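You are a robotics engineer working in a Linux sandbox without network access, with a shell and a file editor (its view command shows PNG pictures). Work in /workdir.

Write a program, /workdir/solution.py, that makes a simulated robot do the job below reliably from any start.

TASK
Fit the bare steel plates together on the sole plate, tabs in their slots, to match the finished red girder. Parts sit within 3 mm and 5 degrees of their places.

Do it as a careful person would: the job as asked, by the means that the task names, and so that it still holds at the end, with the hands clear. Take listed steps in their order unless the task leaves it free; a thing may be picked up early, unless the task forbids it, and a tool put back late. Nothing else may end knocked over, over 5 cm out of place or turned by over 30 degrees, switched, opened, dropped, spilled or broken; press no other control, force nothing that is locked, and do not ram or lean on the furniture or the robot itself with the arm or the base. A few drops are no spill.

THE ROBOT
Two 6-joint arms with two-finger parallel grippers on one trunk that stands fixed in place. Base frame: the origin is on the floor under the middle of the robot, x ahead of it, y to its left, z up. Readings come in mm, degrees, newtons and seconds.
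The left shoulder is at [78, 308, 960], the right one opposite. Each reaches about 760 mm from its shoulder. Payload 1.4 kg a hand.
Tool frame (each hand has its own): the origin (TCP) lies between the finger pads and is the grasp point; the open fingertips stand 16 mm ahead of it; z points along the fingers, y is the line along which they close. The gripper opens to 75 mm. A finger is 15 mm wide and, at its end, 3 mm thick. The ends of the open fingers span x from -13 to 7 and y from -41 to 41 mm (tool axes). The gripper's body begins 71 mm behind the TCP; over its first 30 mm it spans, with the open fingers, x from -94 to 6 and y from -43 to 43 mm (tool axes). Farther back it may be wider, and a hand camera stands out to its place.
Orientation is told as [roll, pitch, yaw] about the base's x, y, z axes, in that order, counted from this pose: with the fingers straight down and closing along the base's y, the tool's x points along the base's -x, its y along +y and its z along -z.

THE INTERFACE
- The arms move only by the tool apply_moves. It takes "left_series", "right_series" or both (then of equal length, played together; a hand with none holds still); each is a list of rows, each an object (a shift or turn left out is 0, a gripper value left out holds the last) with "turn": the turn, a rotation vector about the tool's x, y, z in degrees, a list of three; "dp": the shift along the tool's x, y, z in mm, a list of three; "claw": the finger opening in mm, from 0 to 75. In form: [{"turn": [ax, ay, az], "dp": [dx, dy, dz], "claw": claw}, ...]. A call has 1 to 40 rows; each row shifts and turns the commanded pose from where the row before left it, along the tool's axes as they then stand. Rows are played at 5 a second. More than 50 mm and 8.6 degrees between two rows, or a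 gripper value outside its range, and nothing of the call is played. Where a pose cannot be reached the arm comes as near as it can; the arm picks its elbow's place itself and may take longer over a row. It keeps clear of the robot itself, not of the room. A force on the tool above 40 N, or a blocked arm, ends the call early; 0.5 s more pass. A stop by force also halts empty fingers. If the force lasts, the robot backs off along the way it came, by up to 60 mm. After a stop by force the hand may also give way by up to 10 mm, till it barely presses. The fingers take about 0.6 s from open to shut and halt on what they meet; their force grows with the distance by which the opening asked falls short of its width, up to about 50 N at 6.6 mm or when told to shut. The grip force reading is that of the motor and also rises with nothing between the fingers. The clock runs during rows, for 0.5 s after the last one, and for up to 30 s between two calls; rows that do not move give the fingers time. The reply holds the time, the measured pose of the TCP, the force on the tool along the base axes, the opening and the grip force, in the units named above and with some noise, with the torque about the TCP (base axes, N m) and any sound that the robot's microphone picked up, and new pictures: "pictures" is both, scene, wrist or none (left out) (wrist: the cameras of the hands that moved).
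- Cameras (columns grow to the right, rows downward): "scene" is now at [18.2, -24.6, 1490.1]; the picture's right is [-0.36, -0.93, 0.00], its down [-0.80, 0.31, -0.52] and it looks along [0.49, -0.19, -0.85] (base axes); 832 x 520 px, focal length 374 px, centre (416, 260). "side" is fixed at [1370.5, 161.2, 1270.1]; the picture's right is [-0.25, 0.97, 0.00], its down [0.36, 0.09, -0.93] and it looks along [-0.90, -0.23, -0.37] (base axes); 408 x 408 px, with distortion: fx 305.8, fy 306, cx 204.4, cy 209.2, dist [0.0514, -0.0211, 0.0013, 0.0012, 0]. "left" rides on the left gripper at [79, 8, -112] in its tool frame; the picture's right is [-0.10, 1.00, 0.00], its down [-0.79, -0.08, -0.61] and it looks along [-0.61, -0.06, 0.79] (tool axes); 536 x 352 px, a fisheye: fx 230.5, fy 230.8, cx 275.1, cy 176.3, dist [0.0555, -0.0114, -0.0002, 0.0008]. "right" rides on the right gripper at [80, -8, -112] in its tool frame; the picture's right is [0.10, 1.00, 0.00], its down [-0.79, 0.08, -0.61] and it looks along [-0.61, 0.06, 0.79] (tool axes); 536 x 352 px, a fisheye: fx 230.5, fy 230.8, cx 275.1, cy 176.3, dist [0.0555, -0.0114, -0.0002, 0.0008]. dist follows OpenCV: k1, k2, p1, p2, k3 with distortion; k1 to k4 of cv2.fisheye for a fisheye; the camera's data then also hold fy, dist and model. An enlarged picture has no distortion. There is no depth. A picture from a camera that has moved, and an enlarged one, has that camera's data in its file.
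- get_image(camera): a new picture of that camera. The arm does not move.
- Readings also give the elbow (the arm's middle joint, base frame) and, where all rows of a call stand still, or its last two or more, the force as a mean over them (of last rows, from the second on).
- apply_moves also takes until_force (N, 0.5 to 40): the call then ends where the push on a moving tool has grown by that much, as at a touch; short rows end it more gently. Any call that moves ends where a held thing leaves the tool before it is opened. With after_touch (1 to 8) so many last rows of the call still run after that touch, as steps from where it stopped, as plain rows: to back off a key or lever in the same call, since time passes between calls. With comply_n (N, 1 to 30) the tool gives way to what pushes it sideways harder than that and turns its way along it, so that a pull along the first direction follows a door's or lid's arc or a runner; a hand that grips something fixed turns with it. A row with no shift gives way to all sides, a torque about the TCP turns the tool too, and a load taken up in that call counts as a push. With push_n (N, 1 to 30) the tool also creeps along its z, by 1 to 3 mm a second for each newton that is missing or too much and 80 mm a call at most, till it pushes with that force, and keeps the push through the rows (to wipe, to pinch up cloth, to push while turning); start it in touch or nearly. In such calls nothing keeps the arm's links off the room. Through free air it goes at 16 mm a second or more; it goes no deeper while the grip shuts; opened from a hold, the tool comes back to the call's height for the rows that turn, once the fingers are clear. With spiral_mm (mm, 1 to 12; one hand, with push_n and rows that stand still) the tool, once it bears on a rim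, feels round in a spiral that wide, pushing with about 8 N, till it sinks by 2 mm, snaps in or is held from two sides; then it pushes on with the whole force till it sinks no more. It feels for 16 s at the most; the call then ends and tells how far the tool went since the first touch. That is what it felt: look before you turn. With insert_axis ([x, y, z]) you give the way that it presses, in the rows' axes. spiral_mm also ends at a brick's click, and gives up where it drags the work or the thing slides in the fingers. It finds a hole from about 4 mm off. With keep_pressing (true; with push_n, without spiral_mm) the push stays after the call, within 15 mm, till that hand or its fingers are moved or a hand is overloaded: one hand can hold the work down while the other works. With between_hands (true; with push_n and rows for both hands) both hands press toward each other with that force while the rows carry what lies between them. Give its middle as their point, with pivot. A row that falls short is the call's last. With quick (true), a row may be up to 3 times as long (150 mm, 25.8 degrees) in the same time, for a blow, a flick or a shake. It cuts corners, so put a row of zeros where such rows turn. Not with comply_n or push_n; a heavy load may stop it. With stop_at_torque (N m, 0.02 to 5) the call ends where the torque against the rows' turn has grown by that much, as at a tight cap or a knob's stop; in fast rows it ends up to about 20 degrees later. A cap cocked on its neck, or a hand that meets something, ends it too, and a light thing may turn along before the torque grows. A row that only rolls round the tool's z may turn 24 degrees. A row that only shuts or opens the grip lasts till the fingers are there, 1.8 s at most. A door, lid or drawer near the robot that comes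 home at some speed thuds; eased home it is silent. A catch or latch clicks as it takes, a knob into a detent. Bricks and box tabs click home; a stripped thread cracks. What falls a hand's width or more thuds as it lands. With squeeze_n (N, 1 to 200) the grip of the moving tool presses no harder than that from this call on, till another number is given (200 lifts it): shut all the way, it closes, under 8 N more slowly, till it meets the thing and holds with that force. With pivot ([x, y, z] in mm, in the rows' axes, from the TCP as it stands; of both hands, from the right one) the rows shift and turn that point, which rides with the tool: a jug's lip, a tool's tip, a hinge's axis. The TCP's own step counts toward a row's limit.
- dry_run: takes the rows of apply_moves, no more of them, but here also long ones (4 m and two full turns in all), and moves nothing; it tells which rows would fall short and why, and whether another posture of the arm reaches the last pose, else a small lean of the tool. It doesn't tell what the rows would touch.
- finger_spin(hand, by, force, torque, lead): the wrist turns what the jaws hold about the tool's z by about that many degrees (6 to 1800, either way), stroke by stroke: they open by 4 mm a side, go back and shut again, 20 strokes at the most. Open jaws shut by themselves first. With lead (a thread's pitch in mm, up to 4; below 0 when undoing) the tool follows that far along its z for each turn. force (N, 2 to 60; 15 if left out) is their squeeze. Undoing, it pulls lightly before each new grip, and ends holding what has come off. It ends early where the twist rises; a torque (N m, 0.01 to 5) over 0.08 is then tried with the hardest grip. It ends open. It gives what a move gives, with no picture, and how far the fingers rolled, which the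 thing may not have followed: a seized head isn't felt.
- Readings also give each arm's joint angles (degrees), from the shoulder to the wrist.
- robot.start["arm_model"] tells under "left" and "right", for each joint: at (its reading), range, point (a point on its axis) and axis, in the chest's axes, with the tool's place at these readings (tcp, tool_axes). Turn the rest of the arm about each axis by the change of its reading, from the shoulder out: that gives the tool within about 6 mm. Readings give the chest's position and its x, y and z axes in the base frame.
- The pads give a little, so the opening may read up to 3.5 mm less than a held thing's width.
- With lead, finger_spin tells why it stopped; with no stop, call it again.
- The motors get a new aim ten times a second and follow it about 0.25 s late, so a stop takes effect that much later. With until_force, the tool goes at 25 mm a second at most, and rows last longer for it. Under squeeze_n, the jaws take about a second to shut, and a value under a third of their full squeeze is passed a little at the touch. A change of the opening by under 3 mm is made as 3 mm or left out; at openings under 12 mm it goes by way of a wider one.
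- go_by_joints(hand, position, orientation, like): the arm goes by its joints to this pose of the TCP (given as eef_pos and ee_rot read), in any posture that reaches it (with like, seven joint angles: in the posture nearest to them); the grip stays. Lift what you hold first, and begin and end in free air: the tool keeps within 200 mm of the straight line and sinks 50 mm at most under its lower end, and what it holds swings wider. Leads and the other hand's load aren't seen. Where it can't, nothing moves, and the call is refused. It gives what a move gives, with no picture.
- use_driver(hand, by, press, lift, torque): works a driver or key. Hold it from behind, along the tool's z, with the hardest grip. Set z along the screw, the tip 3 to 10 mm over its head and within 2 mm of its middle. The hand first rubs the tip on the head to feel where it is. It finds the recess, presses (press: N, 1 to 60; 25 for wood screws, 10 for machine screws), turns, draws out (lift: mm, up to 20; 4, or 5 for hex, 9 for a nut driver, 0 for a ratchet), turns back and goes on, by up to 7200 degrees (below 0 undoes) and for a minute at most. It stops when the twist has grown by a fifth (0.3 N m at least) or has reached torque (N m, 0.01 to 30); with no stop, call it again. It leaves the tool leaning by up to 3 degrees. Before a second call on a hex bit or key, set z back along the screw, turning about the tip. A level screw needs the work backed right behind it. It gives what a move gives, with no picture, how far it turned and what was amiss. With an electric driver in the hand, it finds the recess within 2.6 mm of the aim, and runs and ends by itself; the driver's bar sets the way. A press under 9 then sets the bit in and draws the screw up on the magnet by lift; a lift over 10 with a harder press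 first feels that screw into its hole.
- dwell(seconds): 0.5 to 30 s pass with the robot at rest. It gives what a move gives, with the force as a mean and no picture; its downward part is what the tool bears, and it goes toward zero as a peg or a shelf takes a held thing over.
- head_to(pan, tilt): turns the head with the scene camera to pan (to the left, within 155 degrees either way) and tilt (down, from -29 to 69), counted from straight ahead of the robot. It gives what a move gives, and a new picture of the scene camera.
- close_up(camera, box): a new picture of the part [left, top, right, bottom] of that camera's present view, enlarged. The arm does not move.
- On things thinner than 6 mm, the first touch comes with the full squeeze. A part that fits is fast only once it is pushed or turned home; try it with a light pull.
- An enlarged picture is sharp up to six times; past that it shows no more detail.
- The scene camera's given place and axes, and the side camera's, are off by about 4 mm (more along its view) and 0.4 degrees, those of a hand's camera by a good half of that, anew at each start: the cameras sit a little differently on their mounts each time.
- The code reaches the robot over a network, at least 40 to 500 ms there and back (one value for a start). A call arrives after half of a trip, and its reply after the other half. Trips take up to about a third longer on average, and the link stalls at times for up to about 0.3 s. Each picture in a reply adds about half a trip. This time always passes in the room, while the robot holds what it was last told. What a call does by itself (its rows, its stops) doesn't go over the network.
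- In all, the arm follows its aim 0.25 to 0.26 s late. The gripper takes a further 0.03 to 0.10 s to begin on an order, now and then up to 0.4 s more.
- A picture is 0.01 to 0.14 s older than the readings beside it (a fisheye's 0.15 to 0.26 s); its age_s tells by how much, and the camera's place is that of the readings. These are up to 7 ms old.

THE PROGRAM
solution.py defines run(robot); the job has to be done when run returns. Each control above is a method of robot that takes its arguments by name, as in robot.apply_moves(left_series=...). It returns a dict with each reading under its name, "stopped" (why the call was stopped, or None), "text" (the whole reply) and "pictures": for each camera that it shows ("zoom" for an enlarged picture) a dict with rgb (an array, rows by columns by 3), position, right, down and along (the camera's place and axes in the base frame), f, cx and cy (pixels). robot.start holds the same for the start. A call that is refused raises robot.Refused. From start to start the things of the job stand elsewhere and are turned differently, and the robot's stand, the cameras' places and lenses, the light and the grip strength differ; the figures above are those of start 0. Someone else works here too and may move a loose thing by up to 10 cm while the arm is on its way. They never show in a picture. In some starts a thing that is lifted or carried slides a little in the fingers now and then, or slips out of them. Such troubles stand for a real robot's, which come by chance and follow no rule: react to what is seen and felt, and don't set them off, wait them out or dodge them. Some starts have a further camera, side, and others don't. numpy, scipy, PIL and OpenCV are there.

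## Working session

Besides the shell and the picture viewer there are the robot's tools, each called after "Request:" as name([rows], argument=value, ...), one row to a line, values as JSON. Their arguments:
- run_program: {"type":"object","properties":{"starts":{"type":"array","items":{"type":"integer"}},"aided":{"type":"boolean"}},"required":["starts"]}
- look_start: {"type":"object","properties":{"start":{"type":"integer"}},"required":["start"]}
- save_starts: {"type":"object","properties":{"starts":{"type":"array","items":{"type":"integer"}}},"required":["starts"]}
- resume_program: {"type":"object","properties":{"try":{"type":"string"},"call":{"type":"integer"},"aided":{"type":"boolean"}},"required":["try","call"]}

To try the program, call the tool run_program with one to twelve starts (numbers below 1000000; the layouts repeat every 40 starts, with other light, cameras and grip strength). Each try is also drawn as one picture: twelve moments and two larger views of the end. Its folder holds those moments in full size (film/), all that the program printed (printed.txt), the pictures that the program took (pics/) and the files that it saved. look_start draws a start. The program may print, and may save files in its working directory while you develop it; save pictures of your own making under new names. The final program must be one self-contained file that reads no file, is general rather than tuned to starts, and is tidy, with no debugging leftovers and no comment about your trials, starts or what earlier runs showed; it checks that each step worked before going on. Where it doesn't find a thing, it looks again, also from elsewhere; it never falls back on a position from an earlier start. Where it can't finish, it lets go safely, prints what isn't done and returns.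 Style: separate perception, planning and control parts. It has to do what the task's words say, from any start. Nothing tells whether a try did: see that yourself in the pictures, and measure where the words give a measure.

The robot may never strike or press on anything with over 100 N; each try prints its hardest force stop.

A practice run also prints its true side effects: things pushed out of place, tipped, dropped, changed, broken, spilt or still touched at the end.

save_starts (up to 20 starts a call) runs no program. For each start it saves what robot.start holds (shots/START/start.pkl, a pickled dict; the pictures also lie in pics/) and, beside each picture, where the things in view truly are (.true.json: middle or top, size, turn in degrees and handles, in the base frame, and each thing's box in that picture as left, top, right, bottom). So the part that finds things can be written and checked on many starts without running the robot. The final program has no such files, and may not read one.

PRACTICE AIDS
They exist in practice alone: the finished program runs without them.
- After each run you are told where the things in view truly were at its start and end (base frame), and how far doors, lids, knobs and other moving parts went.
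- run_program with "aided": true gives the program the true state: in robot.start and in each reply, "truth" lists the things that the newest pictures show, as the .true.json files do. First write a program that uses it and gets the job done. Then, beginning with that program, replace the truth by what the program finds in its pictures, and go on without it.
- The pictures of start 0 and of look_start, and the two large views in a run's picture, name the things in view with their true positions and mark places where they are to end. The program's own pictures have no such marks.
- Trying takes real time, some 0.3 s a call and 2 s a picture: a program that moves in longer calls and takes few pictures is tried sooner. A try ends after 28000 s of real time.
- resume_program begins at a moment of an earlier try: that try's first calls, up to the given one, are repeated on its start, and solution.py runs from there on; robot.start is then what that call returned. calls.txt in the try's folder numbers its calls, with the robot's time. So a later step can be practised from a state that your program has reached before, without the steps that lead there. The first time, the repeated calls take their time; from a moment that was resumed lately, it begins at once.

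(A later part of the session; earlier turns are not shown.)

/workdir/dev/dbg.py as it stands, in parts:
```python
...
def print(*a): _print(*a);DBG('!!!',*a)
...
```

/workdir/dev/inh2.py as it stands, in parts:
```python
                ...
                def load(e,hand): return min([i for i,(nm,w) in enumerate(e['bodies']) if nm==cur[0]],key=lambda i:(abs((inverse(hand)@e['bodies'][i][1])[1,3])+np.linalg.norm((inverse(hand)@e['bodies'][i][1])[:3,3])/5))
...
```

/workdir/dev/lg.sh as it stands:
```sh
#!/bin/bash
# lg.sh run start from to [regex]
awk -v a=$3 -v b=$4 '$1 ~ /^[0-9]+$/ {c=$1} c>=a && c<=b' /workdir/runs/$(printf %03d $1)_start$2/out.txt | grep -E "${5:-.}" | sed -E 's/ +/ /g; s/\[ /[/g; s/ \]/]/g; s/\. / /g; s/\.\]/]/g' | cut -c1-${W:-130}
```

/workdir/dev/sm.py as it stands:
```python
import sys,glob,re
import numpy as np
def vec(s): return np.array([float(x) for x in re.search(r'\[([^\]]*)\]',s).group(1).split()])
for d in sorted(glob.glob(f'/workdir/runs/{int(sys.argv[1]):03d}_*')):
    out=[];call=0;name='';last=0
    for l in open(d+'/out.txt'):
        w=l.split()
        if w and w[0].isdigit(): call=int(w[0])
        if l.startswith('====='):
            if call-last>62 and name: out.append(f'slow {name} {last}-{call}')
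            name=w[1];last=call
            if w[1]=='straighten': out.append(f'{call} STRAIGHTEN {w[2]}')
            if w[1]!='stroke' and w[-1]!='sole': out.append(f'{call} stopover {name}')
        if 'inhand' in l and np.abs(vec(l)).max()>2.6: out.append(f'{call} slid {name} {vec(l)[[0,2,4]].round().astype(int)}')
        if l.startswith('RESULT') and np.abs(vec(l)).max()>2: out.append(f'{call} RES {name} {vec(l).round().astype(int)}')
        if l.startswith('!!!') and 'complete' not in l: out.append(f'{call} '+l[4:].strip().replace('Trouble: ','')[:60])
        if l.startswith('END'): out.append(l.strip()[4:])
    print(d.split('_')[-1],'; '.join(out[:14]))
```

Request:
run_program(starts=[80,82,83,84,85,86,87,88,89,90,91,92])

```text
start 80: the program ran to its end; ended at 999 s after 498 calls; force stops 0; side effects: none; picture: runs/030_start80/film.png
truly, at the start (base frame, mm): sole plate middle [615.0, -201.0, 745.0], turned -180.0 degrees; slotted web middle [650.0, -440.0, 787.0], turned -90.0 degrees; stiffener middle [550.0, 200.0, 780.0], turned 0.0 degrees; stiffener middle [550.0, 150.0, 780.0], turned 0.0 degrees; stiffener middle [550.0, 50.0, 780.0], turned 0.0 degrees; girder end plate middle [550.0, 250.0, 793.0], turned 0.0 degrees; girder end plate middle [550.0, 100.0, 793.0], turned 0.0 degrees; flange plate middle [435.0, -130.0, 765.0], turned -90.0 degrees; purlin cleat middle [500.0, -415.0, 777.0], turned 0.0 degrees; purlin cleat middle [500.0, -465.0, 777.0], turned 0.0 degrees; slotted gusset middle [500.0, -365.0, 771.0], turned 0.0 degrees; slotted gusset middle [500.0, -515.0, 771.0], turned 0.0 degrees
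truly, at the end (base frame, mm): sole plate middle [542.0, -186.0, 745.0], turned 86.0 degrees; slotted web middle [542.0, -186.0, 780.0], turned -94.0 degrees; stiffener middle [546.0, -126.0, 782.0], turned -4.0 degrees; stiffener middle [538.0, -246.0, 782.0], turned -4.0 degrees; stiffener middle [542.0, -186.0, 782.0], turned -3.0 degrees; girder end plate middle [550.0, -72.0, 786.0], turned -4.0 degrees; girder end plate middle [534.0, -300.0, 786.0], turned -4.0 degrees; flange plate middle [542.0, -186.0, 817.0], turned -94.0 degrees; purlin cleat middle [536.0, -266.0, 843.0], turned -4.0 degrees; purlin cleat middle [547.0, -106.0, 843.0], turned -4.0 degrees; slotted gusset middle [537.0, -247.0, 843.0], turned -94.0 degrees; slotted gusset middle [546.0, -126.0, 843.0], turned 86.0 degrees
The girder is complete.

start 82: the program ran to its end; ended at 905 s after 464 calls; force stops 0; side effects: none; picture: runs/030_start82/film.png
truly, at the start (base frame, mm): sole plate middle [664.0, -91.0, 745.0], turned 95.0 degrees; slotted web middle [650.0, -390.0, 787.0], turned -90.0 degrees; stiffener middle [550.0, 250.0, 780.0], turned 0.0 degrees; stiffener middle [550.0, 200.0, 780.0], turned 0.0 degrees; stiffener middle [550.0, 100.0, 780.0], turned 0.0 degrees; girder end plate middle [550.0, 300.0, 793.0], turned 0.0 degrees; girder end plate middle [550.0, 150.0, 793.0], turned 0.0 degrees; flange plate middle [435.0, -80.0, 765.0], turned -90.0 degrees; purlin cleat middle [500.0, -365.0, 777.0], turned 0.0 degrees; purlin cleat middle [500.0, -415.0, 777.0], turned 0.0 degrees; slotted gusset middle [500.0, -315.0, 771.0], turned 0.0 degrees; slotted gusset middle [500.0, -465.0, 771.0], turned 0.0 degrees
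truly, at the end (base frame, mm): sole plate middle [593.0, -129.0, 745.0], turned 71.0 degrees; slotted web middle [592.0, -129.0, 780.0], turned -109.0 degrees; stiffener middle [611.0, -72.0, 782.0], turned -19.0 degrees; stiffener middle [592.0, -129.0, 782.0], turned -19.0 degrees; stiffener middle [573.0, -185.0, 782.0], turned -19.0 degrees; girder end plate middle [628.0, -21.0, 786.0], turned -19.0 degrees; girder end plate middle [556.0, -237.0, 786.0], turned -19.0 degrees; flange plate middle [592.0, -129.0, 817.0], turned -109.0 degrees; purlin cleat middle [566.0, -205.0, 843.0], turned -19.0 degrees; purlin cleat middle [617.0, -53.0, 843.0], turned -19.0 degrees; slotted gusset middle [572.0, -187.0, 843.0], turned -109.0 degrees; slotted gusset middle [611.0, -72.0, 843.0], turned 71.0 degrees
The girder is complete.

start 83: the program ran to its end; ended at 347 s after 134 calls; force stops 0; side effects: none; picture: runs/030_start83/film.png
truly, at the start (base frame, mm): sole plate middle [642.0, -64.0, 745.0], turned -118.0 degrees; slotted web middle [650.0, -390.0, 787.0], turned -90.0 degrees; stiffener middle [550.0, 250.0, 780.0], turned 0.0 degrees; stiffener middle [550.0, 200.0, 780.0], turned 0.0 degrees; stiffener middle [550.0, 100.0, 780.0], turned 0.0 degrees; girder end plate middle [550.0, 300.0, 793.0], turned 0.0 degrees; girder end plate middle [550.0, 150.0, 793.0], turned 0.0 degrees; flange plate middle [439.0, -84.0, 765.0], turned -86.0 degrees; purlin cleat middle [500.0, -365.0, 777.0], turned 0.0 degrees; purlin cleat middle [500.0, -415.0, 777.0], turned 0.0 degrees; slotted gusset middle [500.0, -315.0, 771.0], turned 0.0 degrees; slotted gusset middle [500.0, -465.0, 771.0], turned 0.0 degrees
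truly, at the end (base frame, mm): sole plate middle [542.0, -80.0, 745.0], turned -98.0 degrees; slotted web middle [621.0, -183.0, 748.0], turned -104.0 degrees; stiffener middle [550.0, 250.0, 780.0], turned 0.0 degrees; stiffener middle [550.0, 200.0, 780.0], turned 0.0 degrees; stiffener middle [550.0, 100.0, 780.0], turned 0.0 degrees; girder end plate middle [550.0, 300.0, 793.0], turned 0.0 degrees; girder end plate middle [550.0, 150.0, 793.0], turned 0.0 degrees; flange plate middle [439.0, -84.0, 765.0], turned -86.0 degrees; purlin cleat middle [500.0, -365.0, 777.0], turned 0.0 degrees; purlin cleat middle [500.0, -415.0, 777.0], turned 0.0 degrees; slotted gusset middle [500.0, -315.0, 771.0], turned 0.0 degrees; slotted gusset middle [500.0, -465.0, 771.0], turned 0.0 degrees
Trouble: stopped in row 17 (right hand): the held thing left the tool; the commanded pose is now the measured one.
Trouble: no hand can bring the web to its place.
Trouble: no hand can bring the web to its place.
Trouble: no hand can bring the web to its place.
Trouble: no hand can bring the web to its place.
Trouble: no hand can bring the web to its place.
Trouble: no hand can bring the web to its place.
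Stopping: a step failed too often.
Not properly fitted: web, stiffener, stiffener, stiffener, flange plate, end plate, end plate, cleat, gusset, cleat, gusset.

start 84: the program ran to its end; ended at 929 s after 459 calls; force stops 0; side effects: none; picture: runs/030_start84/film.png
truly, at the start (base frame, mm): sole plate middle [583.0, -42.0, 745.0], turned 117.0 degrees; slotted web middle [600.0, -340.0, 787.0], turned -90.0 degrees; stiffener middle [500.0, 300.0, 780.0], turned 0.0 degrees; stiffener middle [500.0, 250.0, 780.0], turned 0.0 degrees; stiffener middle [500.0, 150.0, 780.0], turned 0.0 degrees; girder end plate middle [500.0, 350.0, 793.0], turned 0.0 degrees; girder end plate middle [500.0, 200.0, 793.0], turned 0.0 degrees; flange plate middle [385.0, -30.0, 765.0], turned -90.0 degrees; purlin cleat middle [450.0, -315.0, 777.0], turned 0.0 degrees; purlin cleat middle [450.0, -365.0, 777.0], turned 0.0 degrees; slotted gusset middle [450.0, -265.0, 771.0], turned 0.0 degrees; slotted gusset middle [450.0, -415.0, 771.0], turned 0.0 degrees
truly, at the end (base frame, mm): sole plate middle [526.0, -38.0, 745.0], turned 89.0 degrees; slotted web middle [526.0, -38.0, 780.0], turned -91.0 degrees; stiffener middle [526.0, 22.0, 782.0], turned -1.0 degrees; stiffener middle [525.0, -98.0, 782.0], turned -1.0 degrees; stiffener middle [526.0, -38.0, 782.0], turned -1.0 degrees; girder end plate middle [528.0, 77.0, 786.0], turned -1.0 degrees; girder end plate middle [524.0, -151.0, 786.0], turned -1.0 degrees; flange plate middle [526.0, -38.0, 817.0], turned -91.0 degrees; purlin cleat middle [524.0, -118.0, 843.0], turned -1.0 degrees; purlin cleat middle [527.0, 42.0, 843.0], turned -1.0 degrees; slotted gusset middle [526.0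, 22.0, 843.0], turned 89.0 degrees; slotted gusset middle [524.0, -99.0, 843.0], turned -91.0 degrees
The girder is complete.

start 85: the program ran to its end; ended at 985 s after 499 calls; force stops 0; side effects: none; picture: runs/030_start85/film.png
truly, at the start (base frame, mm): sole plate middle [624.0, 58.0, 745.0], turned -73.0 degrees; slotted web middle [650.0, -240.0, 787.0], turned -90.0 degrees; stiffener middle [550.0, 400.0, 780.0], turned 0.0 degrees; stiffener middle [550.0, 350.0, 780.0], turned 0.0 degrees; stiffener middle [550.0, 250.0, 780.0], turned 0.0 degrees; girder end plate middle [550.0, 450.0, 793.0], turned 0.0 degrees; girder end plate middle [550.0, 300.0, 793.0], turned 0.0 degrees; flange plate middle [435.0, 70.0, 765.0], turned -90.0 degrees; purlin cleat middle [500.0, -215.0, 777.0], turned 0.0 degrees; purlin cleat middle [500.0, -265.0, 777.0], turned 0.0 degrees; slotted gusset middle [500.0, -165.0, 771.0], turned 0.0 degrees; slotted gusset middle [500.0, -315.0, 771.0], turned 0.0 degrees
truly, at the end (base frame, mm): sole plate middle [537.0, 0.0, 745.0], turned -104.0 degrees; slotted web middle [537.0, 0.0, 780.0], turned -104.0 degrees; stiffener middle [551.0, 58.0, 782.0], turned -14.0 degrees; stiffener middle [522.0, -58.0, 782.0], turned -13.0 degrees; stiffener middle [536.0, 0.0, 782.0], turned -13.0 degrees; girder end plate middle [564.0, 111.0, 786.0], turned -13.0 degrees; girder end plate middle [510.0, -110.0, 786.0], turned -14.0 degrees; flange plate middle [537.0, 0.0, 817.0], turned -104.0 degrees; purlin cleat middle [517.0, -78.0, 843.0], turned -14.0 degrees; purlin cleat middle [555.0, 77.0, 843.0], turned -14.0 degrees; slotted gusset middle [521.0, -59.0, 843.0], turned -104.0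 degrees; slotted gusset middle [550.0, 58.0, 843.0], turned 76.0 degrees
The girder is complete.

start 86: the program ran to its end; ended at 817 s after 471 calls; force stops 0; side effects: none; picture: runs/030_start86/film.png
truly, at the start (base frame, mm): sole plate middle [512.0, -101.0, 745.0], turned -14.0 degrees; slotted web middle [550.0, -340.0, 787.0], turned -90.0 degrees; stiffener middle [450.0, 300.0, 780.0], turned 0.0 degrees; stiffener middle [450.0, 250.0, 780.0], turned 0.0 degrees; stiffener middle [450.0, 150.0, 780.0], turned 0.0 degrees; girder end plate middle [450.0, 350.0, 793.0], turned 0.0 degrees; girder end plate middle [450.0, 200.0, 793.0], turned 0.0 degrees; flange plate middle [335.0, -30.0, 765.0], turned -90.0 degrees; purlin cleat middle [400.0, -315.0, 777.0], turned 0.0 degrees; purlin cleat middle [400.0, -365.0, 777.0], turned 0.0 degrees; slotted gusset middle [400.0, -265.0, 771.0], turned 0.0 degrees; slotted gusset middle [400.0, -415.0, 771.0], turned 0.0 degrees
truly, at the end (base frame, mm): sole plate middle [512.0, -101.0, 745.0], turned -14.0 degrees; slotted web middle [512.0, -101.0, 780.0], turned -14.0 degrees; stiffener middle [454.0, -87.0, 782.0], turned -104.0 degrees; stiffener middle [512.0, -101.0, 782.0], turned -104.0 degrees; stiffener middle [570.0, -116.0, 782.0], turned 76.0 degrees; girder end plate middle [401.0, -74.0, 786.0], turned -104.0 degrees; girder end plate middle [623.0, -128.0, 786.0], turned 77.0 degrees; flange plate middle [512.0, -101.0, 817.0], turned 166.0 degrees; purlin cleat middle [589.0, -121.0, 843.0], turned 76.0 degrees; purlin cleat middle [434.0, -83.0, 843.0], turned 76.0 degrees; slotted gusset middle [452.0, -87.0, 843.0], turned 166.0 degrees; slotted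 gusset middle [570.0, -116.0, 843.0], turned -14.0 degrees
The girder is complete.

start 87: the program ran to its end; ended at 853 s after 429 calls; force stops 0; side effects: none; picture: runs/030_start87/film.png
truly, at the start (base frame, mm): sole plate middle [483.0, -47.0, 745.0], turned 90.0 degrees; slotted web middle [550.0, -340.0, 787.0], turned -90.0 degrees; stiffener middle [450.0, 300.0, 780.0], turned 0.0 degrees; stiffener middle [450.0, 250.0, 780.0], turned 0.0 degrees; stiffener middle [450.0, 150.0, 780.0], turned 0.0 degrees; girder end plate middle [450.0, 350.0, 793.0], turned 0.0 degrees; girder end plate middle [450.0, 200.0, 793.0], turned 0.0 degrees; flange plate middle [342.0, -37.0, 765.0], turned -87.0 degrees; purlin cleat middle [400.0, -315.0, 777.0], turned 0.0 degrees; purlin cleat middle [400.0, -365.0, 777.0], turned 0.0 degrees; slotted gusset middle [401.0, -265.0, 771.0], turned 0.0 degrees; slotted gusset middle [401.0, -415.0, 771.0], turned 0.0 degrees
truly, at the end (base frame, mm): sole plate middle [483.0, -47.0, 745.0], turned 90.0 degrees; slotted web middle [483.0, -47.0, 780.0], turned 90.0 degrees; stiffener middle [483.0, 12.0, 782.0], turned 0.0 degrees; stiffener middle [483.0, -47.0, 782.0], turned 0.0 degrees; stiffener middle [482.0, -107.0, 782.0], turned 0.0 degrees; girder end plate middle [482.0, -161.0, 786.0], turned 0.0 degrees; girder end plate middle [483.0, 67.0, 786.0], turned 0.0 degrees; flange plate middle [483.0, -48.0, 817.0], turned -91.0 degrees; purlin cleat middle [483.0, 33.0, 843.0], turned -1.0 degrees; purlin cleat middle [482.0, -128.0, 843.0], turned 0.0 degrees; slotted gusset middle [483.0, 13.0, 843.0], turned 90.0 degrees; slotted gusset middle [481.0, -109.0, 843.0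], turned -90.0 degrees
The girder is complete.

start 88: the program ran to its end; ended at 925 s after 547 calls; force stops 0; side effects: none; picture: runs/030_start88/film.png
truly, at the start (base frame, mm): sole plate middle [594.0, 123.0, 745.0], turned -92.0 degrees; slotted web middle [550.0, -240.0, 787.0], turned -90.0 degrees; stiffener middle [450.0, 400.0, 780.0], turned 0.0 degrees; stiffener middle [450.0, 350.0, 780.0], turned 0.0 degrees; stiffener middle [450.0, 250.0, 780.0], turned 0.0 degrees; girder end plate middle [450.0, 450.0, 793.0], turned 0.0 degrees; girder end plate middle [450.0, 300.0, 793.0], turned 0.0 degrees; flange plate middle [335.0, 70.0, 765.0], turned -90.0 degrees; purlin cleat middle [400.0, -215.0, 777.0], turned 0.0 degrees; purlin cleat middle [400.0, -265.0, 777.0], turned 0.0 degrees; slotted gusset middle [400.0, -165.0, 771.0], turned 0.0 degrees; slotted gusset middle [400.0, -315.0, 771.0], turned 0.0 degrees
truly, at the end (base frame, mm): sole plate middle [468.0, 12.0, 745.0], turned -120.0 degrees; slotted web middle [468.0, 12.0, 780.0], turned -120.0 degrees; stiffener middle [437.0, -40.0, 782.0], turned -30.0 degrees; stiffener middle [498.0, 64.0, 782.0], turned -30.0 degrees; stiffener middle [467.0, 13.0, 782.0], turned -30.0 degrees; girder end plate middle [410.0, -85.0, 786.0], turned -30.0 degrees; girder end plate middle [525.0, 111.0, 786.0], turned -30.0 degrees; flange plate middle [467.0, 12.0, 817.0], turned -120.0 degrees; purlin cleat middle [507.0, 81.0, 843.0], turned -30.0 degrees; purlin cleat middle [427.0, -57.0, 843.0], turned -30.0 degrees; slotted gusset middle [437.0, -40.0, 843.0], turned -120.0 degrees; slotted gusset middle [497.0, 64.0, 843.0], turned 59.0 degrees
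The girder is complete.

start 89: the program ran to its end; ended at 1112 s after 517 calls; force stops 0; side effects: none; picture: runs/030_start89/film.png
truly, at the start (base frame, mm): sole plate middle [593.0, 48.0, 745.0], turned -77.0 degrees; slotted web middle [650.0, -240.0, 787.0], turned -90.0 degrees; stiffener middle [550.0, 400.0, 780.0], turned 0.0 degrees; stiffener middle [550.0, 350.0, 780.0], turned 0.0 degrees; stiffener middle [550.0, 250.0, 780.0], turned 0.0 degrees; girder end plate middle [550.0, 450.0, 793.0], turned 0.0 degrees; girder end plate middle [550.0, 300.0, 793.0], turned 0.0 degrees; flange plate middle [435.0, 70.0, 765.0], turned -90.0 degrees; purlin cleat middle [500.0, -215.0, 777.0], turned 0.0 degrees; purlin cleat middle [500.0, -265.0, 777.0], turned 0.0 degrees; slotted gusset middle [500.0, -165.0, 771.0], turned 0.0 degrees; slotted gusset middle [500.0, -315.0, 771.0], turned 0.0 degrees
truly, at the end (base frame, mm): sole plate middle [537.0, -9.0, 745.0], turned -92.0 degrees; slotted web middle [536.0, -10.0, 780.0], turned -92.0 degrees; stiffener middle [538.0, 50.0, 782.0], turned -2.0 degrees; stiffener middle [534.0, -70.0, 782.0], turned -2.0 degrees; stiffener middle [536.0, -10.0, 782.0], turned -2.0 degrees; girder end plate middle [540.0, 105.0, 786.0], turned -1.0 degrees; girder end plate middle [533.0, -123.0, 786.0], turned -2.0 degrees; flange plate middle [537.0, -9.0, 817.0], turned -92.0 degrees; purlin cleat middle [534.0, -90.0, 843.0], turned -2.0 degrees; purlin cleat middle [540.0, 70.0, 843.0], turned -2.0 degrees; slotted gusset middle [540.0, 51.0, 843.0], turned 88.0 degrees; slotted gusset middle [534.0, -71.0, 843.0], turned -91.0 degrees
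The girder is complete.

start 90: the program ran to its end; ended at 1013 s after 484 calls; force stops 0; side effects: none; picture: runs/030_start90/film.png
truly, at the start (base frame, mm): sole plate middle [563.0, 4.0, 745.0], turned -109.0 degrees; slotted web middle [600.0, -290.0, 787.0], turned -90.0 degrees; stiffener middle [500.0, 350.0, 780.0], turned 0.0 degrees; stiffener middle [500.0, 300.0, 780.0], turned 0.0 degrees; stiffener middle [500.0, 200.0, 780.0], turned 0.0 degrees; girder end plate middle [500.0, 400.0, 793.0], turned 0.0 degrees; girder end plate middle [500.0, 250.0, 793.0], turned 0.0 degrees; flange plate middle [380.0, 17.0, 765.0], turned -87.0 degrees; purlin cleat middle [450.0, -265.0, 777.0], turned 0.0 degrees; purlin cleat middle [450.0, -315.0, 777.0], turned 0.0 degrees; slotted gusset middle [450.0, -215.0, 771.0], turned 0.0 degrees; slotted gusset middle [450.0, -365.0, 771.0], turned 0.0 degrees
truly, at the end (base frame, mm): sole plate middle [502.0, -25.0, 745.0], turned -91.0 degrees; slotted web middle [502.0, -25.0, 780.0], turned -91.0 degrees; stiffener middle [501.0, -26.0, 782.0], turned 0.0 degrees; stiffener middle [502.0, 35.0, 782.0], turned -1.0 degrees; stiffener middle [501.0, -86.0, 782.0], turned -1.0 degrees; girder end plate middle [502.0, 89.0, 786.0], turned 0.0 degrees; girder end plate middle [500.0, -139.0, 786.0], turned -1.0 degrees; flange plate middle [501.0, -25.0, 817.0], turned -91.0 degrees; purlin cleat middle [502.0, 54.0, 843.0], turned -1.0 degrees; purlin cleat middle [500.0, -106.0, 843.0], turned 0.0 degrees; slotted gusset middle [502.0, 34.0, 843.0], turned 89.0 degrees; slotted gusset middle [501.0, -86.0, 843.0], turned -91.0 degrees
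Trouble: the left hand's camera does not show the sole plate where it was.
The girder is complete.

start 91: the program ran to its end; ended at 842 s after 450 calls; force stops 0; side effects: none; picture: runs/030_start91/film.png
truly, at the start (base frame, mm): sole plate middle [462.0, -134.0, 745.0], turned -144.0 degrees; slotted web middle [500.0, -390.0, 787.0], turned -90.0 degrees; stiffener middle [400.0, 250.0, 780.0], turned 0.0 degrees; stiffener middle [400.0, 200.0, 780.0], turned 0.0 degrees; stiffener middle [400.0, 100.0, 780.0], turned 0.0 degrees; girder end plate middle [400.0, 300.0, 793.0], turned 0.0 degrees; girder end plate middle [400.0, 150.0, 793.0], turned 0.0 degrees; flange plate middle [283.0, -81.0, 765.0], turned -87.0 degrees; purlin cleat middle [350.0, -365.0, 777.0], turned 0.0 degrees; purlin cleat middle [350.0, -415.0, 777.0], turned 0.0 degrees; slotted gusset middle [350.0, -315.0, 771.0], turned 0.0 degrees; slotted gusset middle [350.0, -465.0, 771.0], turned 0.0 degrees
truly, at the end (base frame, mm): sole plate middle [462.0, -134.0, 745.0], turned -144.0 degrees; slotted web middle [462.0, -134.0, 780.0], turned 36.0 degrees; stiffener middle [511.0, -98.0, 782.0], turned -54.0 degrees; stiffener middle [413.0, -169.0, 782.0], turned -54.0 degrees; stiffener middle [462.0, -134.0, 782.0], turned -54.0 degrees; girder end plate middle [554.0, -67.0, 786.0], turned -54.0 degrees; girder end plate middle [370.0, -201.0, 786.0], turned -54.0 degrees; flange plate middle [462.0, -134.0, 817.0], turned -144.0 degrees; purlin cleat middle [397.0, -181.0, 843.0], turned -54.0 degrees; purlin cleat middle [526.0, -87.0, 843.0], turned -54.0 degrees; slotted gusset middle [510.0, -99.0, 843.0], turned 36.0 degrees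; slotted gusset middle [413.0, -170.0, 843.0], turned -145.0 degrees
The girder is complete.

start 92: the program ran to its end; ended at 848 s after 454 calls; force stops 0; side effects: none; picture: runs/030_start92/film.png
truly, at the start (base frame, mm): sole plate middle [564.0, -148.0, 745.0], turned -52.0 degrees; slotted web middle [600.0, -440.0, 787.0], turned -90.0 degrees; stiffener middle [500.0, 200.0, 780.0], turned 0.0 degrees; stiffener middle [500.0, 150.0, 780.0], turned 0.0 degrees; stiffener middle [500.0, 50.0, 780.0], turned 0.0 degrees; girder end plate middle [500.0, 250.0, 793.0], turned 0.0 degrees; girder end plate middle [500.0, 100.0, 793.0], turned 0.0 degrees; flange plate middle [384.0, -136.0, 765.0], turned -94.0 degrees; purlin cleat middle [450.0, -415.0, 777.0], turned 0.0 degrees; purlin cleat middle [450.0, -465.0, 777.0], turned 0.0 degrees; slotted gusset middle [451.0, -365.0, 771.0], turned 0.0 degrees; slotted gusset middle [451.0, -515.0, 771.0], turned 0.0 degrees
truly, at the end (base frame, mm): sole plate middle [516.0, -150.0, 745.0], turned -75.0 degrees; slotted web middle [516.0, -150.0, 780.0], turned -75.0 degrees; stiffener middle [500.0, -92.0, 782.0], turned 15.0 degrees; stiffener middle [531.0, -208.0, 782.0], turned 15.0 degrees; stiffener middle [516.0, -150.0, 782.0], turned 15.0 degrees; girder end plate middle [487.0, -40.0, 786.0], turned 15.0 degrees; girder end plate middle [545.0, -260.0, 786.0], turned 15.0 degrees; flange plate middle [516.0, -149.0, 817.0], turned -75.0 degrees; purlin cleat middle [495.0, -72.0, 843.0], turned 15.0 degrees; purlin cleat middle [536.0, -227.0, 843.0], turned 15.0 degrees; slotted gusset middle [500.0, -92.0, 843.0], turned 105.0 degrees; slotted gusset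 middle [531.0, -209.0, 843.0], turned -75.0 degrees
The girder is complete.
```

```bash
cd /workdir; python3 dev/sm.py 30 | cut -c1-260; grep -n -E '=====|!!!|^ck|hunt|hand-over|inhand|grasp dev' runs/030_start83/out.txt | sed -E 's/ +/ /g' | cut -c1-170 | head -24
```

```text
start80 real 2293 cpu 244 MB 283
start82 155 slid stiffener [1 0 5]; 368 slid gusset [6 5 4]; real 2218 cpu 282 MB 295
start83 89 stopped in row 17 (right hand): the held thing left the tool; 104 no hand can bring the web to its place.; 104 no hand can bring the web to its place.; 104 no hand can bring the web to its place.; 104 no hand can bring the web to its place.; 104 no 
start84 real 2169 cpu 242 MB 276
start85 426 stopover gusset; real 2328 cpu 296 MB 278
start86 324 stopover gusset; 351 RES gusset [0 2 0 0 0 0]; real 2153 cpu 266 MB 338
start87 291 slid cleat [0 0 5]; 295 slid cleat [0 0 4]; real 2073 cpu 235 MB 285
start88 134 slid stiffener [0 0 4]; 172 slid stiffener [0 0 4]; 357 slid gusset [0 7 0]; 430 slid gusset [ 2 -4  3]; slow gusset 336-451; real 2467 cpu 260 MB 310
start89 slow gusset 357-436; 485 slid gusset [0 4 0]; 489 slid gusset [ 0 -3  1]; real 2647 cpu 288 MB 309
start90 24 the left hand's camera does not show the sole plate where it; 381 slid gusset [0 3 0]; real 2357 cpu 255 MB 281
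start91 68 slid stiffener [ 1 -3  1]; 376 stopover gusset; real 2151 cpu 252 MB 286
start92 real 2126 cpu 229 MB 282
40:===== stroke right (-123.75, 28, 0) 8 [-123.8 31.6 18.1 0. -15. -90. ] [ 577.4 -145.4 739.4 -0. -0. 62. ]
78:===== stroke right (85, 29.25, 0) 0 [ 80.2 29.2 18.2 0. -28. 0. ] [550.2 -88. 739.4 -0. -0. 83. ]
120:ck 74 complete 1
121:===== web right [ 30. 6. 73.9 0. -30. -90. ] 53 sole
137: grasp dev [-0. 0.3 0.1 0.1 -0.1 0.1]
147: inhand [ 0. -0.2 -0.4 -0.2 -0.2 -0.1] 0.72 0.69 3
149:!!! Trouble: stopped in row 17 (right hand): the held thing left the tool; the commanded pose is now the measured one.
150:ck 89 take_stock
176: hunt web 3 269 0.85 [ 623. -186. 747. 89.] 269 0.85 [ 623. -186. 747. 89.] 51 0.70 [ 621. -186. 747. 88.]
177:ck 104 complete 1
178: hand-over cost 1000.0 [1002.6 1004.7]
179: hand-over cost 1000.0 [5775.7 4024.3]
180:!!! Trouble: no hand can bring the web to its place.
181:ck 104 take_stock
194:ck 110 complete 1
195: hand-over cost 1000.0 [1002.5 1004.7]
196: hand-over cost 1000.0 [5779.3 4023.7]
197:!!! Trouble: no hand can bring the web to its place.
198:ck 110 take_stock
211:ck 116 complete 1
212: hand-over cost 1000.0 [1002.5 1004.7]
213: hand-over cost 1000.0 [5778.6 4023.4]
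214:!!! Trouble: no hand can bring the web to its place.
215:ck 116 take_stock
```

View /workdir/runs/030_start83/film.png

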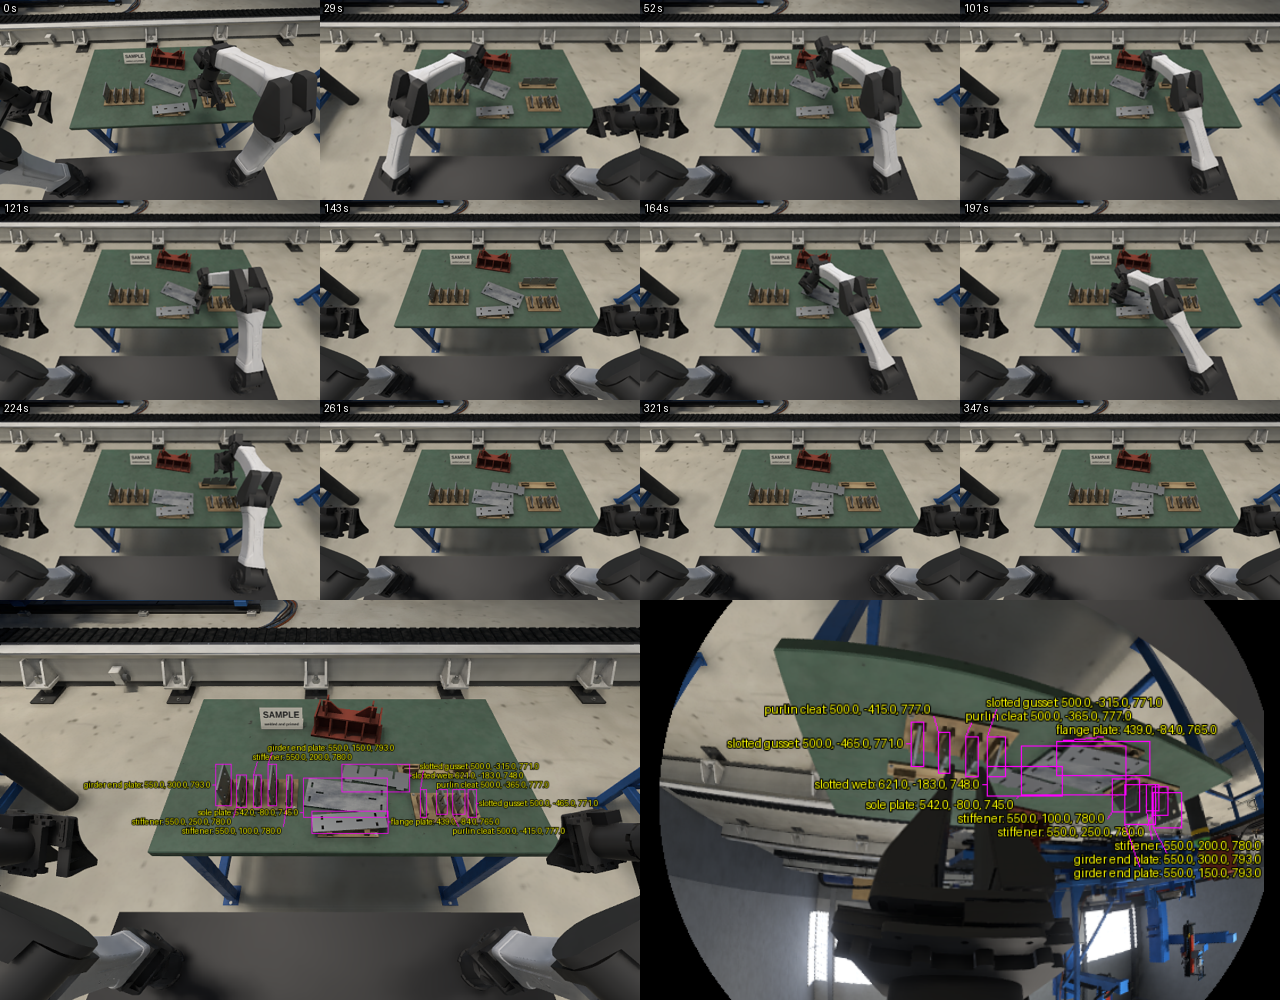

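```bash
cd /workdir; cat dev/land.py; cat dev/h2.py; cat dev/lib.py | head -30; python3 dev/land.py 13 16 17 19 23 27 28 29 30 2>&1 | cut -c1-200 | tail -30
```

```text
import sys,glob,re
import numpy as np
from collections import defaultdict
np.set_printoptions(precision=1,suppress=True,linewidth=200)
def vec(s): return np.array([float(x) for x in re.search(r'\[([^\]]*)\]',s).group(1).split()])
M={'web':9,'stiffener':31.3,'flange':5.4,'end':9,'cleat':5.4,'gusset':19.1}
S=defaultdict(list)
for n in sys.argv[1:]:
  for d in sorted(glob.glob('/workdir/runs/%03d_start*'%int(n))):
    cur=None;call=0
    for l in open(d+'/out.txt'):
        w=l.split()
        if w and w[0].isdigit(): call=int(w[0])
        if l.startswith('====='): cur=w[1] if w[-1]=='sole' and w[1] in M else None;ms=[];c0=call
        if cur and w and w[0]=='miss': ms.append(vec(l))
        if cur and (l.startswith('RESULT') or 'does not go' in l):
            stuck=[m for m in ms if abs(m[2]-M[cur])<2.5]
            S[cur].append((len(stuck),len(ms),d[14:],c0,stuck[0][:2] if stuck else None));cur=None
for k,v in S.items():
    print(k,len(v),'stuck counts',dict(zip(*[x.tolist() for x in np.unique([a[0] for a in v],return_counts=True)])))
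    for a in v:
        if a[0]>3 or a[1]>11: print('    ',*a)
# practice harness: lets plates fall on purpose, to exercise the recovery
DROPS={}
RNG=np.random.default_rng(0)
_irun=Insertion.run
def irun(s):
    p=s.plate
    if s.support is s.scene.sole and DROPS.get(p.shape,0)>0:
        DROPS[p.shape]-=1;w=s.worker;a=s.arm
        A=a.hand.local;B=above(a.calibration,s.waypoint(s.top+6),22);sp=hand_spheres(a.opening,p)
        for k in range(500):
            T=between(A,B,RNG.uniform(0,1));T=pose(np.r_[RNG.uniform(-40,40,2),0])@T@pose(turn=(RNG.choice([-1,1])*RNG.uniform(*LEAN),0,0))
            T[2,3]=770
            while clearance(T,sp,s.scene.bodies(p),740)<12: T=raised(T,5)
            free=gaps(apply(T@p.local,p.shape.middle)[None],s.scene.bodies(p))[0]
            if a.calibration.slack(T)>10 and free>FREE-k/10: break
        w.go(T);DBG('DROP',CALL[0],p.shape.name,desc(T));a.grip(60);w.rise(90);a.grip(0);w.check_grip()
    return _irun(s)
Insertion.run=irun
_job=_run
def _run(robot):
    global RNG,FREE,LEAN
    RNG=np.random.default_rng(int(abs(robot.start['left_eef_pos'][0])*10))
    FREE,LEAN=55,(10,18)
    DROPS[END_PLATE]=1
    for i in RNG.choice(4,1,replace=False): DROPS[(WEB,STIFFENER,CLEAT,GUSSET)[i]]=1
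    _job(robot)
def build(s):
    s.prepare();s.persist(s.bring_sole_within_reach)
    order=list(DROPS)
    DBG('ORDER',[o.name for o in order])
    for shape in order:
        i=[a for a,b in PLACES].index(shape);DROPS[shape]=1;HOME.clear()
        for p in s.scene.plates: HOME[p]=Node(None,p.local,p.parent)
        try: s.persist(s.fill,i)
        except Done: print('OK',shape.name)
        except Trouble as e:
            print('FAILED',shape.name);s.leave()
            s.scene.plates=[p for p in s.scene.plates if p.shape is not shape or p not in s.scene.lost_at or p.parent is None]
class Done(Exception): pass
HOME={}
def irun2(s):
    if s.support is s.scene.sole and not DROPS.get(s.plate.shape,0):
        h=HOME[s.plate];c=s.arm.calibration
        V=[v for v in (h.local,h.local@HALF_TURN) if c.slack(h.parent.world@v@inverse(s.plate.local))>8 and clearance(h.parent.world@v@inverse(s.plate.local),hand_spheres(28),s.scene.bodies(s.plate))>1]
        _irun(Insertion(s.worker,Node(None,V[0],h.parent) if V else Node(None,JOB[0].planner.parking_spot(s.plate,s.arm.side,s.worker.grasp))));raise Done
    return irun(s)
JOB=[]
def build2(s): JOB.append(s);build(s)
Insertion.run=irun2;Job.build=build2;ATTEMPTS=3
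import glob,pickle,json,time,sys
for _f in sorted(glob.glob('/workdir/src/[0-8]*.py')): exec(compile(open(_f).read(),_f,'exec'))
from u import load,hstack,vstack
np.set_printoptions(precision=2,suppress=True,linewidth=200)
def rundir(n): return sorted(glob.glob(f'/workdir/runs/{int(n):03d}_*'))[0]
def getlog(n): return pickle.load(open(rundir(n)+'/log.pkl','rb'))
def pic(e): return list(e['reply']['pictures'].values())[0]
def draw(view,contours,s=2,gamma=0.75):
    im=cv2.resize((255*(np.clip(view.image[:,:,::-1],0,255)/255)**gamma*(0.7+0.3*view.usable[...,None])).astype(np.uint8),None,fx=s,fy=s,interpolation=cv2.INTER_CUBIC)
    for c in contours:
        if c.view is not view: continue
        w=c.match(1.6)[1] if c.levels is not None else np.ones(len(c.points))
        for p,a in zip(c.pixels(),w):
            x,y=np.round((p+.5)*s-.5).astype(int)
            if 0<=y<im.shape[0] and 0<=x<im.shape[1]: im[y:y+1+(s>1),x:x+1+(s>1)]=(0,255,0) if a>.4 else (0,0,255)
    return im
def save(im,n='a'): cv2.imwrite(f'/workdir/v/{n}.png',im)
def truth_nodes(T):
    S={'sole plate':SOLE,'slotted web':WEB,'stiffener':STIFFENER,'girder end plate':END_PLATE,'flange plate':FLANGE,'purlin cleat':CLEAT,'slotted gusset':GUSSET}
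    N=[]
    for t in T:
        if t['name'] in S:
            x,y,_=t['centre']
            if t['name']=='slotted gusset': x=round(x/50)*50
            N.append(Node(S[t['name']],level_pose(x,y,t['foot_top_z'][0],t['yaw'])))
    w=[n for n in N if n.shape is WEB][0].local[:2,3]
    N+=[Node(WEB_RACK,level_pose(*w,740,-90)),Node(CLEAT_RACK,level_pose(*(w+(-150,0)),740)),Node(PLATE_RACK,level_pose(*(w+(-100,590)),740)),Node(BEARER,level_pose(*(w+(-215,310)),740,-90))]
    return N
def rd(r,h): return pose(r[h+'_eef_pos'],Rotation.from_euler('xyz',r[h+'_ee_rot'],degrees=True).as_rotvec(degrees=True))@FINGERS_DOWN
def shot(s): return pickle.load(open(f'/workdir/shots/{s}/start.pkl','rb'))
     8 14 016_start49 205 [ 0.5 -1. ]
end 168 stuck counts {0: 101, 1: 50, 2: 6, 3: 2, 4: 1, 21: 1, 25: 5, 26: 1, 27: 1}
     21 26 023_start48 247 [ 5.1 -1.8]
     25 30 023_start48 346 [ 2.6 -0.6]
     25 30 023_start48 436 [ 2.6 -0.8]
     26 30 027_start48 232 [2.2 0. ]
     25 30 027_start48 341 [1.8 0.5]
     27 30 027_start48 437 [ 2.4 -0.6]
     25 30 027_start48 533 [ 2.5 -0. ]
     25 30 027_start48 629 [2.5 1.2]
     4 7 030_start80 298 [ 3.5 -0.7]
cleat 160 stuck counts {0: 111, 1: 45, 2: 3, 5: 1}
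     5 9 030_start88 451 [3.2 1.4]
gusset 164 stuck counts {0: 111, 1: 45, 2: 5, 3: 1, 8: 1, 17: 1}
     8 24 013_start40 410 [-2.2  1.1]
     0 16 016_start46 494 None
     0 40 017_start17 273 None
     0 16 017_start17 409 None
     0 22 017_start52 428 None
     0 20 017_start52 542 None
     0 14 019_start23 442 None
     0 14 019_start41 300 None
     0 13 023_start35 301 None
     0 14 023_start37 467 None
     1 12 027_start37 484 [11.4 -0.3]
     3 45 027_start57 380 [0.2 0.4]
     2 46 027_start57 521 [0.7 0.9]
     0 15 027_start57 650 None
     17 34 030_start88 336 [-1.5 -0.1]
     2 17 030_start89 357 [-8.1  0.7]
```

```bash
cd /workdir; W=150 bash dev/lg.sh 30 83 84 92 '^[0-9]+ [lr] |!!!'; python3 -c "
import pickle;s=pickle.load(open('shots/0/start.pkl','rb'));print(s['arm_model']['right']['range'])"
```

```text
84 r [646 -364 849.7 -0.1 -30.7 -0.3] err [0 -0.5 0.7 0 0 -0.1] F [-0.9, 0.6, -6.9] w 53.0 
89 r [596.5 -109.8 900.3 1.6 -34.6 -8.3] err [52.7 -58.3 51.5 1.6 -5 0.2] F [-1.2, -0.8, -0.6] w 0.0 stopped in row 17 (right hand): the held thing le
!!! Trouble: stopped in row 17 (right hand): the held thing left the tool; the commanded pose is now the measured one.
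90 r [596.2 -108.9 900.3 1.6 -34.6 -8.2] err [-0 0 0 0 0 -0] F [-0.7, 0.2, -0.7] w 0.0 
91 r [596.3 -108.9 900.4 1.6 -34.6 -8.2] err [0.1 0 0.1 0 0 -0] F [-0.5, -0.8, 0.7] w 0.0 
92 r [596.5 -108.5 900.2 1.7 -34.7 -8.1] err [0.3 0.4 -0.1 0.1 -0.1 -0] F [1.0, 0.7, -0.2] w 13.0 
[[-148.0, 173.0], [-88.0, 118.0], [0.0, 0.0], [2.0, 175.0], [-88.0, 88.0], [2.0, 178.0], [-118.0, 118.0]]
```

```bash
cd /workdir; for d in runs/0{13,16,17,19,23,27,28,29,30}_*; do n=$(grep -c '^!!!.*left the tool' $d/out.txt); h=$(grep -m1 ' hunt ' $d/out.txt | sed -E 's/ +/ /g' | cut -d']' -f1); if [ "$n" != 0 -o -n "$h" ]; then echo "${d#runs/} slips=$n $h $(grep -c 'is complete' $d/out.txt)"; fi; done; W=110 bash dev/lg.sh 30 88 336 451 '=====|miss|inhand|RESULT|refit' | awk 'NR<22 || NR>34'
```

```text
013_start52 slips=1  0
013_start76 slips=2  0
017_start20 slips=1  1
017_start22 slips=1  1
017_start23 slips=1  0
017_start52 slips=2  1
019_start20 slips=1  0
019_start25 slips=1  1
019_start27 slips=1  1
019_start29 slips=1  0
023_start35 slips=1  1
023_start48 slips=1  hunt end plate 3 228 0.89 [316. 270. 747. 90. 0
027_start51 slips=3  hunt gusset 3 -0 0.43 [ 418. -671. 766. 56. 1
027_start57 slips=2  hunt stiffener 3 -3 0.26 [274. 5. 782. 20. 1
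028_start56 slips=1  1
028_start65 slips=1  1
029_start71 slips=1  1
029_start72 slips=1  1
030_start83 slips=1  hunt web 3 269 0.85 [ 623. -186. 747. 89. 0
 refit cleat [0 0 0 0 0 0] 0.65 0.66 0.66
RESULT cleat [0.1 -0.7 0.4 0 0.1 0.7]
===== gusset left [-5.3 0 37.3 0 -40 0] 6.0 sole
 inhand [0.1 -0.1 -0.1 -0.5 0.2 0.2] 0.66 0.61 3
 miss [-0.5 -7.5 83.1 3.9 0.2 0.3]
 inhand [0.3 -0.5 7.2 -0.5 -0.3 0.5] 0.59 0.49 3
 miss [-0.5 0.3 38.4 1.9 0.1 -0.1]
 miss [-1.5 -0.1 20.8 0.1 0.3 -0.1]
 miss [-0.7 -0.2 22.7 0.1 0.1 -0.1]
 miss [1.4 0.3 20 0.7 -0.7 0.2]
 miss [1.5 0.3 20 0.5 -0.6 -0]
 miss [1.2 0.1 19.9 0.4 -0.6 0.2]
 miss [1.1 0.1 19.9 -0 -0.7 0.3]
 miss [-1 -0.1 20.2 0.2 -0.2 0.1]
 miss [0.4 0.3 55.6 3.8 0.2 -0.1]
 inhand [0 -0.5 0.4 -0.5 0.2 0.5] 0.61 0.59 3
 miss [0.8 0 39 1.8 0.1 -0.2]
 miss [-3.9 -0.3 22.7 -0.1 0.1 0.2]
 miss [-1.5 0.1 25.5 0 -0.2 0.1]
 miss [2.4 0.6 19.6 0.4 -0.6 -0]
 miss [2.2 0.3 19.5 0.2 -0.5 0.2]
 miss [6.6 -0 -0 -0.1 -0.7 -0.4]
 miss [-2.4 0.7 57.7 3.9 0.1 0.6]
 inhand [2.4 0.5 -4.4 0.5 2.6 -0.3] 0.65 0.56 3
 miss [-0.2 0.4 38.5 1.8 0.1 -0.1]
 miss [-2 -0.7 19.9 -0.3 0.2 -0.9]
 miss [1.3 -0.2 22.8 -0.2 0.1 -0.4]
 miss [-1.4 -0.5 10.8 -0.1 0.2 -0.7]
 miss [0.8 -0.1 0.5 -0.3 0.1 -0.2]
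 inhand [0.4 0.3 -0.5 0.4 0.5 -0.1] 0.62 0.41 3
 refit gusset [0 0 0 0 0 0] 0.57 0.63 0.57
RESULT gusset [0.8 -0.2 0.1 -0 0.1 0]
===== cleat left [-16.9 0 41.4 0 -60 0] 6.0 sole
```

```bash
cd /workdir; ls dev | tr '\n' ' '; echo; grep -l restore_job dev/*; cat dev/h3.py | head -20; echo ----; head -24 dev/t5.py; echo ---; sed -n 31,70p dev/lib.py
```

```text
base0.py base1.py base2.py cal.pkl calq.py dbg.py e.py e1.py e2.py e3.py e34.py e4.py e5.py e6.py e7.py e8.py ed.py f1.py f2.py f3.py f4.py f5.py f6.py f7.py f8.py f9.py g1.py g2.py h1.py h2.py h2e.py h3.py inh.py inh2.py inh3.py inhs.py k1.py k2.py k3.py land.py lg.sh lib.py lint.py lowlook.py lq.py m1.py m2.py mk.sh ov.py p1.py p2.py q.py s1.py sh.py slips.py sm.py t1.py t2.py t3.py t4.py t5.py t6.py tab.py u.py v1.py v2.py v3.py v4.py v5.py x1.py x2.py x3.py x4.py x5.py 
dev/dbg.py
# practice harness: lays an end plate flat and compares pinches
def variants(tilt,sh,z):
    out=[]
    for angle,face,yaw in itertools.product((-57.4,57.4),(90,-90),(0,180)):
        frame = pose((0, 0, 49.85), (0, angle, 0)) @ pose(turn=(face, 0, 0)) @ level_pose(0, 0, -GAUGE / 2, yaw)
        out.append(Grasp(frame @ fingertips_at((sh, 0, z), 0, tilt),63,68,GAUGE,0,frame[:3,2]))
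    return out
KINDS=[('diag%d %g %g'%a,variants(*a)) for a in ((8,-0.5,0.8),(0,-1.5,0),(14,0.3,1),(8,-0.5,-1),(-8,-2,0))]
_grip=Arm.grip
def grip(a,o):
    w=a.opening;_grip(a,o)
    if o==0 and w>60: DBG('PINCH',a.opening)
Arm.grip=grip
Worker.fits=lambda s,g: abs(s.arm.opening-g.width)<(3 if g.width<50 else 6)
def build(s):
    s.prepare();sc=s.scene;P=s.planner
    G=grasps_of(END_PLATE)
    p=min([p for p in sc.plates if p.shape is END_PLATE],key=lambda p:P.pick_costs(p,G).min())
    t=P.cheapest(p,G,P.pick_costs(p,G)[None],None,[np.eye(4)]);w=s.employ(t.side);a=w.arm
    a.command=a.command@pose((15,-10,12),(2,3,0))
----
from t2 import *
s=int(sys.argv[1]);rng=np.random.default_rng(1)
for shape in (STIFFENER,WEB,END_PLATE,CLEAT,GUSSET):
  for k in range(3):
    sc=scene_of(s);st=shot(s);pl=TransferPlanner(sc,{h:Calibration(Kinematics(st,h)) for h in ('left','right')})
    i=[a for a,b in PLACES].index(shape);used=[]
    for a,b in PLACES[:i]:
        p=[p for p in sc.plates if p.shape is a and p not in used][0];p.parent,p.local=sc.sole,b;used.append(p)
    p=[p for p in sc.plates if p.shape is shape][0];p.parent=None
    while 1:
        p.local=level_pose(rng.uniform(300,550),rng.uniform(-350,350),743,rng.uniform(-40,40)+90*(shape is WEB))@pose(turn=(rng.choice([-90,90]),0,0))@pose(-shape.middle)
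        if gaps(apply(p.local,shape.outline),sc.bodies(p)).min()>12: break
    t=time.time();D.clear()
    try:
        T=pl.next_transfer([p],[PLACES[i][1]])
        print(shape.name,apply(p.local,shape.middle)[:2].round(),'%.0fs'%(time.time()-t),D,T.side,desc(T.target.local@T.grasp.tool).round(),desc(T.target.local@T.regrasp.tool)[3:].round(),desc(T.regrasp.tool).round())
    except Trouble as e: print(shape.name,twist(p.local).round(),D,e)
---
def DBG(*a): pass
class Run:
    def __init__(s,n,st):
        s.d=glob.glob(f'/workdir/runs/{n:03d}_start{st}')[0];s.L=pickle.load(open(s.d+'/log.pkl','rb'))
        files=[f for f in sorted(glob.glob(s.d+'/pics/*.png'),key=lambda f:int(f.split('/')[-1].split('_')[0])) if '/000_' not in f]
        calls=[int(l.split()[0]) for l in open(s.d+'/calls.txt') if l.split()[-1] in ('get_image','close_up','head_to')]
        if len(files)!=len(calls): print('mismatch',len(files),len(calls))
        s.f=dict(zip(calls,files))
    def im(s,c,box=None,k=1,g=0.75):
        im=cv2.imread(s.f[c])
        if box: im=im[box[1]:box[3],box[0]:box[2]]
        return cv2.resize((255*(im/255)**g).astype(np.uint8),None,fx=k,fy=k,interpolation=cv2.INTER_CUBIC if k>1 else cv2.INTER_AREA)
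    def view(s,c):
        p=json.load(open(s.f[c][:-4]+'.json'));p['rgb']=cv2.imread(s.f[c])[:,:,::-1]
        e=s.L[c];w=e.get('world',e['hand']@e['cam'])
        return View(p,Node(local=e['cam'],parent=Node(local=w@inverse(e['cam']))))
def row(ims,h=320): return np.hstack([cv2.resize(i,(int(i.shape[1]*h/i.shape[0]),h),interpolation=cv2.INTER_AREA if i.shape[0]>h else cv2.INTER_CUBIC) for i in ims])
def rows(*rs):
    w=max(r.shape[1] for r in rs);return np.vstack([np.pad(r,((0,0),(0,w-r.shape[1]),(0,0))) for r in rs])
SHAPES={s.name:s for s in (SOLE,FLANGE,WEB,STIFFENER,END_PLATE,CLEAT,GUSSET,PLATE_RACK,CLEAT_RACK,WEB_RACK,BEARER,SAMPLE)}
def scene_at(R,c,st):
    B=[Node(SHAPES[n],w) for n,w in R.L[c]['bodies']]
    sc=Scene(np.array([(170,-750,740),(950,-750,740),(950,750,740),(170,750,740.)]),B[0],B[1:6],B[6:])
    cal={}
    for h in ('left','right'):
        cal[h]=Calibration(Kinematics(shot(st%40),h));cal[h].state=[e for k,e in sorted(R.L.items()) if k<=c and e['tag']=='move' and e['hand']==h][-1]['state']
    return sc,cal
def overlay(R,c,s=1):
    v=R.view(c);B=[Node(SHAPES[n],w) for n,w in R.L[c]['bodies']]
    F=Fit([v],B,B,{},(2,));im=draw(v,F.contours,s);cv2.putText(im,str(c),(4,18),0,.6,(0,255,255),2);return im
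def desc(T): return np.r_[T[:3,3],Rotation.from_matrix((T@FINGERS_DOWN)[:3,:3]).as_euler('xyz',degrees=True)]
View.n=0
```

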